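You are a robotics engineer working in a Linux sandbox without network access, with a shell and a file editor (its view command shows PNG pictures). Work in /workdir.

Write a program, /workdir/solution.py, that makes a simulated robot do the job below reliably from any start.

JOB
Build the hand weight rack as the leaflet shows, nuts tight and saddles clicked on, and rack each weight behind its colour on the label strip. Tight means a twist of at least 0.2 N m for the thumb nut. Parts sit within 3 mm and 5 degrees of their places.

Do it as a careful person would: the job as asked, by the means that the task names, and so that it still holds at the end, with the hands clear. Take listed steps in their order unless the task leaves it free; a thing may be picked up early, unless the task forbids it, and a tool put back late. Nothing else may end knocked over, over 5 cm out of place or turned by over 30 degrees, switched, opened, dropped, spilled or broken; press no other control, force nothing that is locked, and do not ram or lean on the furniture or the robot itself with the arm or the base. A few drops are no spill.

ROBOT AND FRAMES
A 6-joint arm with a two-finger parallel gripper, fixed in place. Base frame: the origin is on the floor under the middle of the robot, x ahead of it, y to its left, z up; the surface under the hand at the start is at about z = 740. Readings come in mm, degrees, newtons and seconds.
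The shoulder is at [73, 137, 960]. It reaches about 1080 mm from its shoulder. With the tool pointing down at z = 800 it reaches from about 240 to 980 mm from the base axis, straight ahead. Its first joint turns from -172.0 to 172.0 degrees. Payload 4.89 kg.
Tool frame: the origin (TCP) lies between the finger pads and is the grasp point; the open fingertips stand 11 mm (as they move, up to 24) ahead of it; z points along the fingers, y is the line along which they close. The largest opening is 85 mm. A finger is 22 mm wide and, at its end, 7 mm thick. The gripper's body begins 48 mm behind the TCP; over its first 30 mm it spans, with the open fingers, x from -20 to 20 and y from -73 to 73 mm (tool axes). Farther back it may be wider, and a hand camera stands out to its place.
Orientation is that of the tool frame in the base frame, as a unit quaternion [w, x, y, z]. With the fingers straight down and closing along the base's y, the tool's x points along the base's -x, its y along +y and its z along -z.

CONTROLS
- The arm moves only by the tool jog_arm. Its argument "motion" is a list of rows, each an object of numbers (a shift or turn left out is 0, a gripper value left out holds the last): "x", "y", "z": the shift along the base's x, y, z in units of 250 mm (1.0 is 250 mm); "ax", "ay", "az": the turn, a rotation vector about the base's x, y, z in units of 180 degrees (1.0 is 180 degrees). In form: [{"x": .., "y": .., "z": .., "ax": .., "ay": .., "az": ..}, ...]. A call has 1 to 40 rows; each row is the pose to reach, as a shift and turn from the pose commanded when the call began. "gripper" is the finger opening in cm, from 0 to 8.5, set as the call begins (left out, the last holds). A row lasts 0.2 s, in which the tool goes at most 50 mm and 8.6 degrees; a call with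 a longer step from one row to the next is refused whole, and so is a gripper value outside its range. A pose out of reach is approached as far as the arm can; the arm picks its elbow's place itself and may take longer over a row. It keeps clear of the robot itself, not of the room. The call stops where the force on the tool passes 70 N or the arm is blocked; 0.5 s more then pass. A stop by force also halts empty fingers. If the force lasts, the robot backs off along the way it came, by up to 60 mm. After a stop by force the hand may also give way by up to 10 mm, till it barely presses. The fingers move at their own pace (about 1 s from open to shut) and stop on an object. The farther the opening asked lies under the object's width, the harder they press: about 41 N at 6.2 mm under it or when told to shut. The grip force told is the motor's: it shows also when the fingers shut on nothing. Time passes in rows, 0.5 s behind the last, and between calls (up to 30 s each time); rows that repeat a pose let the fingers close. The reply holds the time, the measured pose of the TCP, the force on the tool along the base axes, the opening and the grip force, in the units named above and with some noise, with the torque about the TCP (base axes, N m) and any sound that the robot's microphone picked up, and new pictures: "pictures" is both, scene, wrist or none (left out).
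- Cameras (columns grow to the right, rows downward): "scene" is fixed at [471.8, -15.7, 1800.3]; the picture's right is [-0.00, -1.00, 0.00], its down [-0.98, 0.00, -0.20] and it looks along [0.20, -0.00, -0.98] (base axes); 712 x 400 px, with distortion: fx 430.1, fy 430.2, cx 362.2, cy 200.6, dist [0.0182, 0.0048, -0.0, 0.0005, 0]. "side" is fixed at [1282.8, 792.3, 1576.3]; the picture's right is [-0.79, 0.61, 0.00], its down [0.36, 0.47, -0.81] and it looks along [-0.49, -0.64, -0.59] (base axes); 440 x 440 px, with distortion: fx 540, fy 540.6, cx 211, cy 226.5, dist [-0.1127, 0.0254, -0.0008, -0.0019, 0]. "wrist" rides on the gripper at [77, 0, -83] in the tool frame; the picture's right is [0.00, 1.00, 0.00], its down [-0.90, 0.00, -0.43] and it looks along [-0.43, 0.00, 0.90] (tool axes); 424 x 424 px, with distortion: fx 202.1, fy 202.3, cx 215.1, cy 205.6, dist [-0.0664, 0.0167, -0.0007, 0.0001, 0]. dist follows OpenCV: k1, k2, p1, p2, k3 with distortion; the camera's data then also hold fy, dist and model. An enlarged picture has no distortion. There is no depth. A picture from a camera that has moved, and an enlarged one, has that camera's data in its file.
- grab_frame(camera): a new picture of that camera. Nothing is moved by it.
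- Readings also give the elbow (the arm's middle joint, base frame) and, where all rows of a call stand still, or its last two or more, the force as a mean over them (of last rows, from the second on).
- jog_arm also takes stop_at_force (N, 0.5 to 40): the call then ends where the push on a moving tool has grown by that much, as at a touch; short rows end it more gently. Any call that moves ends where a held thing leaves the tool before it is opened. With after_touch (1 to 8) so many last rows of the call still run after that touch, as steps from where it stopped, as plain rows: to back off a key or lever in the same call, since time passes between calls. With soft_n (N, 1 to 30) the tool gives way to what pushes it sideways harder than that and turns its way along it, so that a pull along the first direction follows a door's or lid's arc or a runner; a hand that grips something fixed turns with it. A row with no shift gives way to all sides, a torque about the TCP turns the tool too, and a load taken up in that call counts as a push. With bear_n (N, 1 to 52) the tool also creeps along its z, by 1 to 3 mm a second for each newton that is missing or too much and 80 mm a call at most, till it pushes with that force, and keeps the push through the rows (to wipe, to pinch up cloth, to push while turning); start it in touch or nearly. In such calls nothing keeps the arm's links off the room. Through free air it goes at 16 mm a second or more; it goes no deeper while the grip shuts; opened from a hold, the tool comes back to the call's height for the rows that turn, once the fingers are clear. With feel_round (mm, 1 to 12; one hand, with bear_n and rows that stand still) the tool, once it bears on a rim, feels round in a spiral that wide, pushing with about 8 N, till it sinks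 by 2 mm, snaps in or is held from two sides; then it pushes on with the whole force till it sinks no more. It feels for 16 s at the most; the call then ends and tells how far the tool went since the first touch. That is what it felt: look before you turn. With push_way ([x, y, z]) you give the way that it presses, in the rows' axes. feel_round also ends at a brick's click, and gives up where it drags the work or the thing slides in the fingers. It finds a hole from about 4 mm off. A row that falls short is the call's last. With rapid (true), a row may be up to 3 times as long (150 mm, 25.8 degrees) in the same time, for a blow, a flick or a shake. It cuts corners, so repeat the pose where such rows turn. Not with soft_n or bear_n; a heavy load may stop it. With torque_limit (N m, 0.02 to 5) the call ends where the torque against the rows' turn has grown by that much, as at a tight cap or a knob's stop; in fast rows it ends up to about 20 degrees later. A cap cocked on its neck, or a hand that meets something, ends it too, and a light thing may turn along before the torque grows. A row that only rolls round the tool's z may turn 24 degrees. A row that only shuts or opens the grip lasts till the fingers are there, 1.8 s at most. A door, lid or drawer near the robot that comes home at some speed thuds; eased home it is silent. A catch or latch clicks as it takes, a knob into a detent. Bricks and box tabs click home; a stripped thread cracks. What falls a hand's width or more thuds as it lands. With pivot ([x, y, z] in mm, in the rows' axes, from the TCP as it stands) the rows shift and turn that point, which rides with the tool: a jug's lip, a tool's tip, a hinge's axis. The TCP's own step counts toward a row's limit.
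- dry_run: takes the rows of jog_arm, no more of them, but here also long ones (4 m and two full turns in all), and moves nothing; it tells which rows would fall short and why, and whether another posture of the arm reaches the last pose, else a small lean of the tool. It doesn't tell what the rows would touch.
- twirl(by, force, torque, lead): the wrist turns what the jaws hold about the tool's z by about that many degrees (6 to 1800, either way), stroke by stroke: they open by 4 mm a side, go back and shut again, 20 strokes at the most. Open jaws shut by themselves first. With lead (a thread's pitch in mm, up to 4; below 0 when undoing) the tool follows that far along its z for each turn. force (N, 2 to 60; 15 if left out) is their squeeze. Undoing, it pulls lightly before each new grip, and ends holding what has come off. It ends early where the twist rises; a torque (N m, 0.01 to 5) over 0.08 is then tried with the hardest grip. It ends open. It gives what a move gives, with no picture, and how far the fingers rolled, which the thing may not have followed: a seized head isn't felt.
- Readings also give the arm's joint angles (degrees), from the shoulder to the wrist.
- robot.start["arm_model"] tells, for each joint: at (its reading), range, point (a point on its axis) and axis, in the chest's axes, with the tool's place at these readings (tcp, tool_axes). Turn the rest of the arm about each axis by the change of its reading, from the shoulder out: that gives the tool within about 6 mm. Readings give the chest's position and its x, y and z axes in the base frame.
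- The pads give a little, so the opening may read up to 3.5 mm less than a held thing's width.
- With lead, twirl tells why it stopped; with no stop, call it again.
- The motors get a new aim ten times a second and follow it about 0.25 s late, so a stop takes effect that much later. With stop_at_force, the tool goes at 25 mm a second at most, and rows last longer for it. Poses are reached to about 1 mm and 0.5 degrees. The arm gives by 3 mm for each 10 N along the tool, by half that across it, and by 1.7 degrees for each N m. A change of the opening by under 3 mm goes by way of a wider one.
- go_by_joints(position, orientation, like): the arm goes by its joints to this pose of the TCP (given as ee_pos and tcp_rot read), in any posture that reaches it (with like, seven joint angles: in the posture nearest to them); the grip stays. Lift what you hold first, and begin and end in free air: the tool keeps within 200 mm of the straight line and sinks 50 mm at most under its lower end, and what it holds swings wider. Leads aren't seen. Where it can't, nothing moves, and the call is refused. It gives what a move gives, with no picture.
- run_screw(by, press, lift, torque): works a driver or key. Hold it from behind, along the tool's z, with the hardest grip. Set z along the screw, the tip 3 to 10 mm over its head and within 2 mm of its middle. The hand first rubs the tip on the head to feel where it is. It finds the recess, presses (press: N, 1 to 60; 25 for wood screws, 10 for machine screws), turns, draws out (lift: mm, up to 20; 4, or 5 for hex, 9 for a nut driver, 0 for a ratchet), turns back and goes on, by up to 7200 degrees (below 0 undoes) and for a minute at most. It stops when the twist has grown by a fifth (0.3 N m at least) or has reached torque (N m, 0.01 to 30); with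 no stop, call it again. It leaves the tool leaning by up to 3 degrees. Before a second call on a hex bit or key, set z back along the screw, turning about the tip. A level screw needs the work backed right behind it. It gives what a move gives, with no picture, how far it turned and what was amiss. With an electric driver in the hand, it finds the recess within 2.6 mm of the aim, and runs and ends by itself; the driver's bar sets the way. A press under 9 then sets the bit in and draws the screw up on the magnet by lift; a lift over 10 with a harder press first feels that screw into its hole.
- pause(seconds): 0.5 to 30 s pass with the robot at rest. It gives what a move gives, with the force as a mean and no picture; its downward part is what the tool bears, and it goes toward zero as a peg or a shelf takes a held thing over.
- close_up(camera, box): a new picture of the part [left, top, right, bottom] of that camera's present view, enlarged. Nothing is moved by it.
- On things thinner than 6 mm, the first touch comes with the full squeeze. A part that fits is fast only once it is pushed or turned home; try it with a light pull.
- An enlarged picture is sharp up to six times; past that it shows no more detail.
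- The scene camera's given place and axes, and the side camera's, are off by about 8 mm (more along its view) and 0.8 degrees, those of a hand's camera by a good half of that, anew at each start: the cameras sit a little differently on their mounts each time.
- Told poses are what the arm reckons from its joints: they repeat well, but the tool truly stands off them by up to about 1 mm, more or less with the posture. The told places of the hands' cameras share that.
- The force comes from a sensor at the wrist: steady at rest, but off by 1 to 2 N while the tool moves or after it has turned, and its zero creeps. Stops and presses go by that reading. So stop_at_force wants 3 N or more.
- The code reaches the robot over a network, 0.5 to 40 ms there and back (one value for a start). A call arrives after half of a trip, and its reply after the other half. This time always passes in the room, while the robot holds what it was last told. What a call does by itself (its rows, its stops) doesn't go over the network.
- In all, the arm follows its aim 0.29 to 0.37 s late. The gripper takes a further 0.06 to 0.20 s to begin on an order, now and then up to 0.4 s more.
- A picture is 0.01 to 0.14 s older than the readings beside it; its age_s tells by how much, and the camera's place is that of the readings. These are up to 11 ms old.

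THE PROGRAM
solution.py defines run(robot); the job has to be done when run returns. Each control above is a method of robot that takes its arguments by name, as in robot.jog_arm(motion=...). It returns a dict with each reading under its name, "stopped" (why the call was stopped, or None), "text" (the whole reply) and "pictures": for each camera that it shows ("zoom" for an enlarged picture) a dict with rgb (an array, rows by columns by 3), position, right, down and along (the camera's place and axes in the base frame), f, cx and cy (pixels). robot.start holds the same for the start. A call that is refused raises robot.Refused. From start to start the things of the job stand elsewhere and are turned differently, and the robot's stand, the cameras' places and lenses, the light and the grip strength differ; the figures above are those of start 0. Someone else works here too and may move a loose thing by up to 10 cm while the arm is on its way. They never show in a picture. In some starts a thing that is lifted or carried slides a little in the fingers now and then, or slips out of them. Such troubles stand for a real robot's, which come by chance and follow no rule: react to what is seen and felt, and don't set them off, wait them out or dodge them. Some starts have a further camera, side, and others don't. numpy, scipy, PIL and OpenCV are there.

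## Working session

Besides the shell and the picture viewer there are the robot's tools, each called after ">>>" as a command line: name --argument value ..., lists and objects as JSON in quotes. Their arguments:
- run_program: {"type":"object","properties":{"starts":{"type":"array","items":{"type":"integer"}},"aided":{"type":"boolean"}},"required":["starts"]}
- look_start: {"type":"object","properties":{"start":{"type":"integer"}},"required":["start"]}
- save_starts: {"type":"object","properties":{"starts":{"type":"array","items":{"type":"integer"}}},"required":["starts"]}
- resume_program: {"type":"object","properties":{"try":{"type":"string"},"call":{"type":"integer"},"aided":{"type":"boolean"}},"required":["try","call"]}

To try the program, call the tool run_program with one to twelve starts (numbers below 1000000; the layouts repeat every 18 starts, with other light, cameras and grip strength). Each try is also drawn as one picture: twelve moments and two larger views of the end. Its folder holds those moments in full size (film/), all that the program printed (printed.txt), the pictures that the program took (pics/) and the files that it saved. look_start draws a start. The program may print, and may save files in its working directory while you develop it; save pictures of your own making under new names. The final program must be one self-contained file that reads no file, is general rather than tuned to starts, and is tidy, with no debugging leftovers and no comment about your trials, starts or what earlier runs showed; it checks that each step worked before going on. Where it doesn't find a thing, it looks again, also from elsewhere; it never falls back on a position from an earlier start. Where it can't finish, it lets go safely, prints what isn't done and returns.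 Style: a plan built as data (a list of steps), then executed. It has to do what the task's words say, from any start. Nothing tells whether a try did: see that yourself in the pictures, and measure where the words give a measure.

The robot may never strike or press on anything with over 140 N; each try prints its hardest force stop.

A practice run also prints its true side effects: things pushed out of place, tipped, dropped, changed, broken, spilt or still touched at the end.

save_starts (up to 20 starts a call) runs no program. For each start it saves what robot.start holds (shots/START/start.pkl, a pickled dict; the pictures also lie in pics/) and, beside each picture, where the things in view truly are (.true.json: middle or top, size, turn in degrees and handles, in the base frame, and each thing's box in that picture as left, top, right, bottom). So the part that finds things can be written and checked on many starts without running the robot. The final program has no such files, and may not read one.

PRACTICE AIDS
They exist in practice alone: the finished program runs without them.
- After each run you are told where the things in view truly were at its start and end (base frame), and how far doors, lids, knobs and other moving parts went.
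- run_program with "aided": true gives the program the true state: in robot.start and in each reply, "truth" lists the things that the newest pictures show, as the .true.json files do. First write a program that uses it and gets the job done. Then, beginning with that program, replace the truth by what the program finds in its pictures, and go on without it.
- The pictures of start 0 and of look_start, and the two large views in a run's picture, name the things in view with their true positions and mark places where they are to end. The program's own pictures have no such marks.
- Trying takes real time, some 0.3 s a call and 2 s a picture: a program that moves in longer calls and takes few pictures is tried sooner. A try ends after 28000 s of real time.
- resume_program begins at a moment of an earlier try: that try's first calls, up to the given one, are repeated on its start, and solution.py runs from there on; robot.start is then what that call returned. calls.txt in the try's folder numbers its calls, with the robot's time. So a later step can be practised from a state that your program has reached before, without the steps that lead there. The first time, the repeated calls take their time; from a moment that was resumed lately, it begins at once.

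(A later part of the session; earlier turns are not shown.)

>>> run_program --starts '[12,0]' --aided true

```text
start 12: the program ran to its end; ended at 1986 s after 1267 calls; force stops 0; side effects: none; picture: runs/007_start12/film.png
truly, at the start (base frame, mm): hand weight rack frame middle [629.0, -272.0, 780.0], turned -131.0 degrees; rack rail middle [554.0, -164.0, 751.0], turned -135.0 degrees; rack rail middle [509.0, -130.0, 751.0], turned -137.0 degrees; label strip middle [538.0, 0.0, 747.0], turned -133.0 degrees; vinyl hand weight middle [855.0, 38.0, 761.0], turned -38.0 degrees; vinyl hand weight middle [721.0, 137.0, 761.0], turned -44.0 degrees; vinyl hand weight middle [862.0, -72.0, 764.0], turned -39.0 degrees; vinyl hand weight middle [779.0, 76.0, 764.0], turned -49.0 degrees; thumb nut middle [692.0, 21.0, 749.0], turned -135.0 degrees; rack saddle middle [316.0, -270.0, 754.0], turned 128.0 degrees; rack saddle middle [363.0, -367.0, 754.0], turned -121.0 degrees; rack saddle middle [426.0, -417.0, 754.0], turned -114.0 degrees; rack saddle middle [548.0, -550.0, 754.0], turned -116.0 degrees; thumb nut middle [747.0, -50.0, 749.0], turned -141.0 degrees; rack saddle middle [198.0, -396.0, 754.0], turned -118.0 degrees; rack saddle middle [252.0, -322.0, 754.0], turned -158.0 degrees
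truly, at the end (base frame, mm): hand weight rack frame middle [628.0, -272.0, 780.0], turned -131.0 degrees; rack rail middle [681.0, -317.0, 801.0], turned -131.0 degrees; rack rail middle [602.0, -249.0, 801.0], turned -131.0 degrees; label strip middle [575.0, -226.0, 765.0], turned -131.0 degrees; vinyl hand weight middle [855.0, 38.0, 761.0], turned -38.0 degrees; vinyl hand weight middle [721.0, 137.0, 761.0], turned -44.0 degrees; vinyl hand weight middle [862.0, -72.0, 764.0], turned -39.0 degrees; vinyl hand weight middle [779.0, 76.0, 764.0], turned -49.0 degrees; thumb nut middle [714.0, -119.0, 815.0], turned -160.0 degrees; rack saddle middle [672.0, -167.0, 813.0], turned -130.0 degrees; rack saddle middle [625.0, -222.0, 813.0], turned -130.0 degrees; rack saddle middle [579.0, -277.0, 813.0], turned -131.0 degrees; rack saddle middle [548.0, -550.0, 754.0], turned -116.0 degrees; thumb nut middle [569.0, -448.0, 815.0], turned -161.0 degrees; rack saddle middle [429.0, -278.0, 766.0], turned -122.0 degrees; rack saddle middle [252.0, -322.0, 754.0], turned -158.0 degrees
96 label strip: a move was stopped (stopped in row 4: the held thing left the tool; the commanded pose is now the
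314 saddle 1 on the front rail: a move was stopped (stopped in row 14: the held thing left the tool; the commanded
468 saddle 2 on the front rail: the saddle does not go home
661 saddle 4 on the front rail: the saddle does not go home
776 saddle 4 on the front rail: the saddle does not go home
895 saddle 4 on the front rail: the saddle does not go home
1019 saddle 4 on the front rail: the saddle does not go home
1122 saddle 4 on the front rail: the saddle does not sit in the fingers as it did
1232 saddle 4 on the front rail: the saddle does not go home
1266 Stopping: gave up on the saddle 4 on the front rail
1267 Not done: saddle 4 on the front rail, saddle 1 on the back rail, saddle 2 on the back rail, saddle 3 on the ba

start 0: the program ran to its end; ended at 387 s after 336 calls; force stops 0; side effects: none; picture: runs/007_start0/film.png
truly, at the start (base frame, mm): hand weight rack frame middle [734.0, -176.0, 780.0], turned -135.0 degrees; rack rail middle [647.0, -77.0, 751.0], turned -132.0 degrees; rack rail middle [605.0, -21.0, 751.0], turned -135.0 degrees; label strip middle [586.0, 37.0, 747.0], turned -131.0 degrees; vinyl hand weight middle [939.0, 38.0, 761.0], turned -64.0 degrees; vinyl hand weight middle [820.0, 250.0, 761.0], turned -28.0 degrees; vinyl hand weight middle [1037.0, -19.0, 764.0], turned -29.0 degrees; vinyl hand weight middle [886.0, 177.0, 764.0], turned -48.0 degrees; thumb nut middle [751.0, 171.0, 749.0], turned -132.0 degrees; rack saddle middle [421.0, -172.0, 754.0], turned -162.0 degrees; rack saddle middle [457.0, -268.0, 754.0], turned 163.0 degrees; rack saddle middle [530.0, -319.0, 754.0], turned 55.0 degrees; rack saddle middle [577.0, -376.0, 754.0], turned -153.0 degrees; thumb nut middle [839.0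, 79.0, 749.0], turned -150.0 degrees; rack saddle middle [336.0, -213.0, 754.0], turned -121.0 degrees; rack saddle middle [386.0, -302.0, 754.0], turned -135.0 degrees
truly, at the end (base frame, mm): hand weight rack frame middle [734.0, -176.0, 780.0], turned -135.0 degrees; rack rail middle [709.0, -151.0, 801.0], turned -136.0 degrees; rack rail middle [622.0, -38.0, 752.0], turned -136.0 degrees; label strip middle [683.0, -125.0, 765.0], turned -135.0 degrees; vinyl hand weight middle [939.0, 38.0, 761.0], turned -64.0 degrees; vinyl hand weight middle [820.0, 250.0, 761.0], turned -28.0 degrees; vinyl hand weight middle [1037.0, -19.0, 764.0], turned -29.0 degrees; vinyl hand weight middle [886.0, 177.0, 764.0], turned -48.0 degrees; thumb nut middle [751.0, 171.0, 749.0], turned -132.0 degrees; rack saddle middle [421.0, -172.0, 754.0], turned -162.0 degrees; rack saddle middle [457.0, -268.0, 754.0], turned 163.0 degrees; rack saddle middle [530.0, -319.0, 754.0], turned 55.0 degrees; rack saddle middle [577.0, -376.0, 754.0], turned -153.0 degrees; thumb nut middle [839.0, 79.0, 749.0], turned -150.0 degrees; rack saddle middle [336.0, -213.0, 754.0], turned -121.0 degrees; rack saddle middle [386.0, -302.0, 754.0], turned -135.0 degrees
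164 front rail: a move was stopped (stopped in row 5: the held thing left the tool; the commanded pose is now the 
249 back rail: no rail is to be seen
268 back rail: the rail is no longer where it lay
283 back rail: the rail is no longer where it lay
298 back rail: the rail is no longer where it lay
313 back rail: the rail is no longer where it lay
328 back rail: the rail is no longer where it lay
335 Stopping: gave up on the back rail
336 Not done: back rail, nut on the front rail, nut on the back rail, saddle 1 on the front rail, saddle 2 on the
```

```bash
cd /workdir; grep -v '^JOG' runs/007_start12/log.txt | cut -c1-200 | sed -n '/STEP label/,/^!! 468/p' | grep -v "gripper': [1-9]" | sed 's/ M \[[^]]*\]//' | head -150
```

```text
STEP label strip call 70 frame [ 628.45 -271.22  740.3 ] -130.60 cpu 17 loose 17
FIT 73,75 do measure_frame frame 0.79 [-0.24  0.01 -0.01] [-0.    0.   -0.02]
FIT 78 take examine label strip 0.95 [-1.23  0.19 -0.  ] [ 0.   0.  -0.1]
FIT 79,80,81 take examine label strip 0.90 [-1.48 -0.28 -0.03] [ 0.    0.   -0.04]
CALL 84 jog_arm {'stop_at_force': 6} t 70.1 [539.1, -0.1, 784.0] F [0.1, 0.2, -0.2] gap 40.2 0.0  
CALL 88 jog_arm {'stop_at_force': 6} t 75.4 [538.5, -0.1, 766.7] F [-0.6, -0.1, 0.2] gap 40.2 0.1  
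CALL 91 jog_arm {'gripper': 0.0} t 79.1 [539.0, 0.2, 766.9] F [-0.3, 0.2, 0.5] gap 24.1 33.0  
FIT 92 take examine label strip 0.99 [ 0.79  0.66 -0.  ] [ 0.    0.   -0.03]
FIT 93,94,95 take examine label strip 0.93 [ 0.79  0.44 -0.05] [0.   0.   0.09]
CALL 96 jog_arm {} t 81.4 [539.1, -0.0, 843.2] F [-0.2, -0.3, -0.5] gap 0.0 24.7 stopped in row 4: the held thing left the tool; the commanded pose is now the measured one 
!! 96 label strip: a move was stopped (stopped in row 4: the held thing left the tool; the commanded pose is now the measured one)
FIT 100 do survey rail 0.94 [-0.34  0.19 -0.  ] [-0.   -0.   -0.01]
FIT 100 do survey thumb nut 0.63 [-0.95 -0.46 -0.  ] [ 0.    0.   -0.43]
FIT 100 do survey thumb nut 0.70 [-0.52 -0.43 -0.  ] [0.   0.   0.33]
FIT 100 do survey pink weight 0.83 [-0.92  0.22 -0.  ] [ 0.   -0.   -0.11]
FIT 100 survey collect label strip 0.99 [-0.65  1.45 -0.  ] [-0.   -0.   -0.51]
FIT 101 collect examine label strip 0.93 [-0.55  0.19 -0.  ] [-0. -0. -0.]
FIT 102,103,104 collect examine label strip 0.92 [-0.96  0.28 -0.  ] [-0.    0.   -0.01]
FIT 107,109 do measure_frame frame 0.86 [ 0.01  0.59 -0.01] [-0.    0.   -0.09]
FIT 112 take examine label strip 0.94 [-0.24  0.21 -0.  ] [ 0.    0.   -0.06]
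FIT 113,114,115 take examine label strip 0.84 [-0.54 -0.2  -0.02] [0.   0.   0.01]
CALL 118 jog_arm {'stop_at_force': 6} t 105.1 [537.6, 0.3, 784.2] F [-0.2, 0.0, -0.3] gap 40.2 0.1  
CALL 119 jog_arm {'stop_at_force': 6} t 107.0 [537.9, 0.5, 767.0] F [0.1, 0.3, 0.2] gap 40.2 0.0  
CALL 124 jog_arm {'gripper': 0.0} t 113.0 [538.1, -0.6, 766.8] F [0.7, 0.5, -0.2] gap 24.1 33.1  
FIT 125 take examine label strip 1.00 [ 1.2   1.13 -0.  ] [ 0.    0.   -0.33]
FIT 126,127,128 take examine label strip 0.93 [ 1.18  0.84 -0.05] [ 0.    0.   -0.24]
FIT 132 mount check_frame frame 1.00 [-0.   -0.75 -0.  ] [-0.   -0.    0.09]
FRAMECHECK 1.00 0.75
FIT 133 measure_held examine label strip 0.97 [ 1.9  -0.05  1.9 ] [ 0.   -1.71 -0.25]
FIT 134,135,136 measure_held examine label strip 0.84 [ 1.8  -0.25  1.48] [ 0.02 -2.1  -0.21]
CALL 143 jog_arm {'stop_at_force': 6} t 128.0 [575.6, -226.2, 784.8] F [-0.4, -0.2, 1.4] gap 24.1 33.2 stopped in row 9: TOUCH 
INSERT [ 1.21 -0.14  1.61]
FIT 146 inspect examine label strip 1.00 [-0.65  0.49 -0.58] [0.01 0.2  0.02]
FIT 147,148,149 inspect examine label strip 0.94 [-0.93  0.08 -1.1 ] [-0.06  0.37  0.12]
PLACED label strip 0.94 [-0.93  0.08 -1.1 ] [-0.06  0.37  0.12]
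STEP front rail call 149 frame [ 629.06 -271.44  740.27] -130.70 cpu 23 loose 16
FIT 152,154 do measure_frame frame 0.90 [ 0.03 -0.45 -0.01] [-0.    0.    0.13]
FIT 157 take examine rail 0.94 [-0.48  0.12 -0.  ] [ 0.    0.   -0.05]
FIT 158,159,160 take examine rail 0.97 [ 0.06  0.37 -0.05] [-0.   -0.   -0.02]
CALL 163 jog_arm {'stop_at_force': 6} t 146.6 [509.2, -129.5, 785.8] F [0.2, -0.3, -0.3] gap 41.3 0.1  
CALL 164 jog_arm {'stop_at_force': 6} t 148.5 [509.2, -129.5, 765.9] F [-0.1, 0.4, 0.1] gap 41.3 0.0  
CALL 169 jog_arm {'gripper': 0.0} t 154.3 [509.4, -129.4, 766.5] F [-0.1, -0.3, -0.2] gap 25.2 32.8  
FIT 170 take examine rail 0.93 [ 0.19 -0.51 -0.01] [ 0.   -0.   -0.05]
FIT 171,172 take examine rail 0.95 [-0.07 -0.37 -0.06] [-0.    0.   -0.01]
FIT 176 mount check_frame frame 0.99 [ 0.69 -0.02 -0.  ] [ 0.   -0.   -0.06]
FRAMECHECK 0.99 0.65
FIT 177 measure_held examine rail 0.95 [ 0.25 -0.14 -0.74] [ 0.04 -0.05 -0.14]
FIT 178,179 measure_held examine rail 0.96 [ 0.5   0.07 -0.62] [-0.01 -0.19 -0.08]
CALL 186 jog_arm {'stop_at_force': 6} t 171.1 [602.7, -249.0, 816.5] F [0.1, -0.2, 2.1] gap 24.8 32.9  
INSERT [ 0.41 -0.02 -0.56]
FIT 189 inspect examine rail 0.93 [ 0.42 -0.09 -0.51] [-0.1   0.03 -0.24]
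FIT 190,191,192 inspect examine rail 0.99 [ 0.12 -0.29 -0.38] [-0.15  0.06 -0.2 ]
PLACED front rail 0.99 [ 0.12 -0.29 -0.38] [-0.15  0.06 -0.2 ]
STEP back rail call 192 frame [ 628.7  -271.17  740.27] -130.57 cpu 25 loose 15
FIT 195,197 do measure_frame frame 0.85 [ 0.09 -0.2  -0.  ] [-0.    0.   -0.01]
FIT 200 take examine rail 0.94 [-0.04 -0.21 -0.  ] [ 0.    0.   -0.04]
FIT 201,202,203 take examine rail 0.98 [ 0.37  0.02 -0.05] [ 0.   -0.    0.01]
CALL 206 jog_arm {'stop_at_force': 6} t 189.5 [554.1, -164.2, 785.4] F [0.2, -0.4, 0.0] gap 29.7 0.0  
CALL 212 jog_arm {'stop_at_force': 6} t 197.0 [554.2, -164.7, 767.0] F [0.3, -0.1, 0.2] gap 29.7 0.0  
CALL 215 jog_arm {'gripper': 0.0} t 201.0 [554.3, -164.6, 766.6] F [0.2, 0.2, 0.1] gap 24.8 32.9  
FIT 216 take examine rail 0.93 [-0.03 -0.48 -0.01] [ 0.   -0.   -0.04]
FIT 217,218 take examine rail 0.95 [-0.23 -0.29 -0.06] [-0.    0.    0.04]
FIT 222 mount check_frame frame 0.00 [ 0.  0. -0.] [-0.  0. -0.]
FRAMECHECK 0.00 0.00
FIT 223 measure_held examine rail 0.93 [ 0.08 -0.17 -0.47] [ 0.04 -0.13 -0.1 ]
FIT 224,225 measure_held examine rail 0.95 [ 0.24  0.12 -0.46] [ 0.02 -0.15 -0.04]
CALL 232 jog_arm {'stop_at_force': 6} t 217.9 [681.0, -317.2, 816.7] F [0.4, -0.1, -2.2] gap 24.8 32.8 stopped in row 19: TOUCH 
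INSERT [ 0.03 -0.05 -0.22]
FIT 235 inspect examine rail 0.94 [ 0.38  0.04 -0.29] [-0.15  0.01 -0.05]
FIT 236,237,238 inspect examine rail 0.99 [ 0.25 -0.03 -0.56] [-0.24  0.04 -0.07]
PLACED back rail 0.99 [ 0.25 -0.03 -0.56] [-0.24  0.04 -0.07]
STEP nut on the front rail call 238 frame [ 628.49 -271.1   740.26] -130.58 cpu 27 loose 14
FIT 241,243 do measure_frame frame 0.84 [ 0.2   0.49 -0.  ] [-0.    0.   -0.04]
FIT 246 take examine thumb nut 0.99 [-0.12  0.42  0.  ] [-0.    0.   -0.14]
CALL 249 jog_arm {'stop_at_force': 6} t 235.7 [692.7, 21.1, 788.2] F [0.3, 0.1, 0.1] gap 39.5 0.1  
CALL 250 jog_arm {'stop_at_force': 6} t 237.9 [692.7, 21.2, 767.2] F [-0.3, 0.0, -0.2] gap 39.5 0.0  
CALL 251 jog_arm {'gripper': 0.0} t 239.2 [692.7, 21.2, 767.2] F [-0.1, 0.1, -0.1] gap 25.5 32.7  
FIT 252 take examine thumb nut 0.97 [ 0.16 -0.18 -0.  ] [-0.    0.   -0.05]
FIT 255 mount check_frame frame 0.86 [-0.03 -0.68 -0.  ] [-0.   -0.   -0.15]
FRAMECHECK 0.86 0.26
FIT 256 measure_held examine thumb nut 0.97 [-0.01 -0.01 -0.18] [-0.33  0.43  0.03]
CALL 260 jog_arm {'stop_at_force': 6} t 248.2 [714.2, -118.6, 841.0] F [0.5, 0.3, 0.7] gap 25.5 32.5 stopped in row 7: TOUCH 
INSERT [0.06 0.66 7.69]
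CALL 261 twirl {'by': 1800, 'lead': 1.25, 'torque': 0.4} t 317.0 [714.0, -118.9, 837.7] F [-5.1, 1.7, -3.5] gap 38.8 0.1  ['fingers rolled: 1120.0', 'strokes: 7']
SCREW 4.395770174662289
CALL 262 twirl {'by': 1800, 'lead': 1.25, 'torque': 0.4} t 381.8 [714.5, -118.5, 834.9] F [-5.3, 1.6, -3.2] gap 38.8 0.0  ['fingers rolled: 900.0', 'strokes: 6']
SCREW 1.5976076355592568
CALL 263 twirl {'by': 1800, 'lead': 1.25, 'torque': 0.4} t 417.5 [713.8, -118.4, 834.4] F [-3.4, 0.9, -1.9] gap 38.8 0.0 the twist at the wrist rose to the torque asked for ['f
SCREW 1.0948791477885607
FIT 266 inspect examine thumb nut 1.00 [-0.31 -0.47 -0.35] [ -0.34  -0.05 -29.36]
PLACED nut on the front rail 1.00 [-0.31 -0.47 -0.35] [ -0.34  -0.05 -29.36]
STEP nut on the back rail call 266 frame [ 628.73 -271.57  740.26] -130.62 cpu 29 loose 13
FIT 269,271 do measure_frame frame 0.76 [ 0.01 -0.65 -0.  ] [0.   0.   0.08]
FIT 274 take examine thumb nut 0.96 [ 0.04 -0.14  0.  ] [ 0.    0.   -0.15]
CALL 277 jog_arm {'stop_at_force': 6} t 436.9 [747.6, -50.4, 788.3] F [-0.3, 0.0, -0.3] gap 42.0 0.1  
CALL 281 jog_arm {'stop_at_force': 6} t 442.4 [747.7, -51.3, 766.9] F [0.3, 0.2, 0.6] gap 42.0 0.1  
CALL 284 jog_arm {'gripper': 0.0} t 446.0 [747.5, -50.0, 767.1] F [0.1, -0.1, 0.3] gap 25.5 32.7  
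FIT 285 take examine thumb nut 0.93 [-0.06  0.16 -0.  ] [ 0.   0.  -0.3]
FIT 288 mount check_frame frame 0.66 [0.34 0.17 0.  ] [-0.   -0.   -0.03]
FRAMECHECK 0.66 0.38
FIT 289 measure_held examine thumb nut 1.00 [ 0.02  0.13 -0.1 ] [0.71 0.21 0.03]
CALL 296 jog_arm {'stop_at_force': 6} t 460.2 [568.6, -447.1, 840.4] F [0.2, -0.2, 0.6] gap 25.5 33.1 stopped in row 7: TOUCH 
INSERT [-0.21 -0.07  7.56]
CALL 297 twirl {'by': 1800, 'lead': 1.25, 'torque': 0.4} t 527.5 [568.9, -447.6, 837.3] F [-1.6, 0.7, -1.4] gap 38.8 0.1  ['fingers rolled: 1050.0', 'strokes: 7']
SCREW 4.455553711981338
CALL 298 twirl {'by': 1800, 'lead': 1.25, 'torque': 0.4} t 591.9 [569.2, -448.0, 834.6] F [-1.6, 0.7, -1.5] gap 38.8 0.1  ['fingers rolled: 900.0', 'strokes: 6']
SCREW 1.7540368772324655
CALL 299 twirl {'by': 1800, 'lead': 1.25, 'torque': 0.4} t 631.1 [568.6, -447.2, 834.0] F [0.4, -0.2, 0.2] gap 38.8 0.1 the twist at the wrist rose to the torque asked for ['fing
SCREW 1.1523143024613773
FIT 302 inspect examine thumb nut 1.00 [ 0.1  -0.36  0.09] [ -0.55   0.07 -30.91]
PLACED nut on the back rail 1.00 [ 0.1  -0.36  0.09] [ -0.55   0.07 -30.91]
STEP saddle 1 on the front rail call 302 frame [ 628.23 -271.16  740.26] -130.54 cpu 31 loose 12
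FIT 305 take examine saddle 0.96 [-0.19  0.17 -0.02] [ 0.   -0.    0.02]
CALL 308 jog_arm {'stop_at_force': 6} t 643.6 [198.1, -395.9, 797.2] F [-0.1, 0.1, 0.1] gap 48.6 0.0  
CALL 309 jog_arm {'stop_at_force': 6} t 646.1 [197.6, -396.5, 766.3] F [0.0, -0.3, 0.1] gap 48.6 0.0  
CALL 311 jog_arm {'gripper': 0.0} t 648.7 [197.6, -396.5, 766.2] F [0.0, -0.2, 0.1] gap 32.9 32.6  
FIT 312 take examine saddle 0.74 [ 0.09 -0.02 -0.02] [-0.    0.   -0.01]
CALL 314 jog_arm {} t 653.8 [541.0, -230.0, 854.3] F [0.6, 0.3, -0.8] gap 0.0 24.0 stopped in row 14: the held thing left the tool; the commanded pose is now the measured one 
!! 314 saddle 1 on the front rail: a move was stopped (stopped in row 14: the held thing left the tool; the commanded pose is now the measured one)
FIT 318 do survey saddle 0.86 [0.18 0.18 0.  ] [0.   0.   0.25]
FIT 318 do survey saddle 0.82 [ 0.    0.22 -0.  ] [ 0.    0.   -0.19]
FIT 318 do survey saddle 0.83 [0.23 0.09 0.  ] [-0.    0.   -0.03]
FIT 318 do survey saddle 0.77 [ 0.38  0.82 -0.  ] [-0.   -0.   -0.21]
FIT 318 do survey green weight 1.00 [-0.71  0.17 -0.  ] [-0.    0.    0.12]
FIT 318 survey collect saddle 0.45 [ 2.76  1.11 -0.  ] [ 0.   -0.   -2.67]
FIT 319 collect examine saddle 0.27 [-0.88  0.2  -0.  ] [0.   0.   0.59]
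FIT 321 do survey saddle 0.92 [0.49 0.21 0.  ] [-0.    0.    0.07]
FIT 321 do survey saddle 0.82 [0.04 0.37 0.  ] [-0.   -0.    0.01]
FIT 321 do survey green weight 0.93 [-0.27  0.4   0.  ] [-0.   -0.    0.03]
FIT 321 do survey saddle 0.75 [ 0.21  0.56 -0.  ] [-0.   -0.    0.17]
FIT 321 do survey pink weight 0.89 [-0.34  0.07  0.  ] [ 0.   -0.    0.16]
FIT 321 survey collect saddle 0.40 [ 1.53  0.29 -0.  ] [-0.   -0.   -3.18]
FIT 323 do survey saddle 0.92 [ 0.01  0.17 -0.  ] [-0.    0.   -0.05]
FIT 323 do survey saddle 0.79 [ 0.36  0.11 -0.  ] [-0.    0.   -0.04]
FIT 323 do survey saddle 0.74 [ 0.35  0.47 -0.  ] [-0.   -0.    0.13]
FIT 323 do survey green weight 0.96 [-0.46  0.32 -0.  ] [ 0.    0.   -0.03]
FIT 323 survey collect saddle 0.32 [ 0.31 -0.72  0.  ] [ 0.   -0.   -2.13]
FIT 325 do survey saddle 0.80 [ 0.82  0.62 -0.  ] [0.   0.   0.13]
FIT 325 do survey pink weight 0.91 [-1.45  0.68 -0.  ] [0. 0. 0.]
FIT 325 survey collect saddle 0.18 [ 0.82 -1.96 -0.  ] [-0.    0.   -6.54]
FIT 325 survey collect saddle 0.41 [1.49 1.89 0.  ] [0.   0.   5.74]
FIT 326 collect examine saddle 0.19 [ 0.37 -2.1   0.  ] [-0.   -0.   -3.02]
FIT 328 do survey saddle 0.78 [0.5  0.94 0.  ] [ 0.  -0.   0.1]
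FIT 328 do survey saddle 0.79 [-0.65  1.01 -0.  ] [-0.   -0.   -0.02]
FIT 328 do survey saddle 0.77 [-0.54  0.99 -0.  ] [-0.    0.   -0.06]
FIT 328 do survey saddle 0.79 [-0.68  0.85  0.  ] [-0.   0.  -0.1]
FIT 328 do survey saddle 0.80 [-0.4  1.2 -0. ] [-0.    0.    0.12]
FIT 328 do survey saddle 0.94 [-0.7   0.17  0.  ] [-0.    0.    0.14]
FIT 328 survey collect saddle 0.34 [0.23 1.72 0.  ] [-0.   -0.    2.63]
FIT 330 do survey saddle 0.86 [-0.29  1.21  0.  ] [-0.  0. -0.]
```

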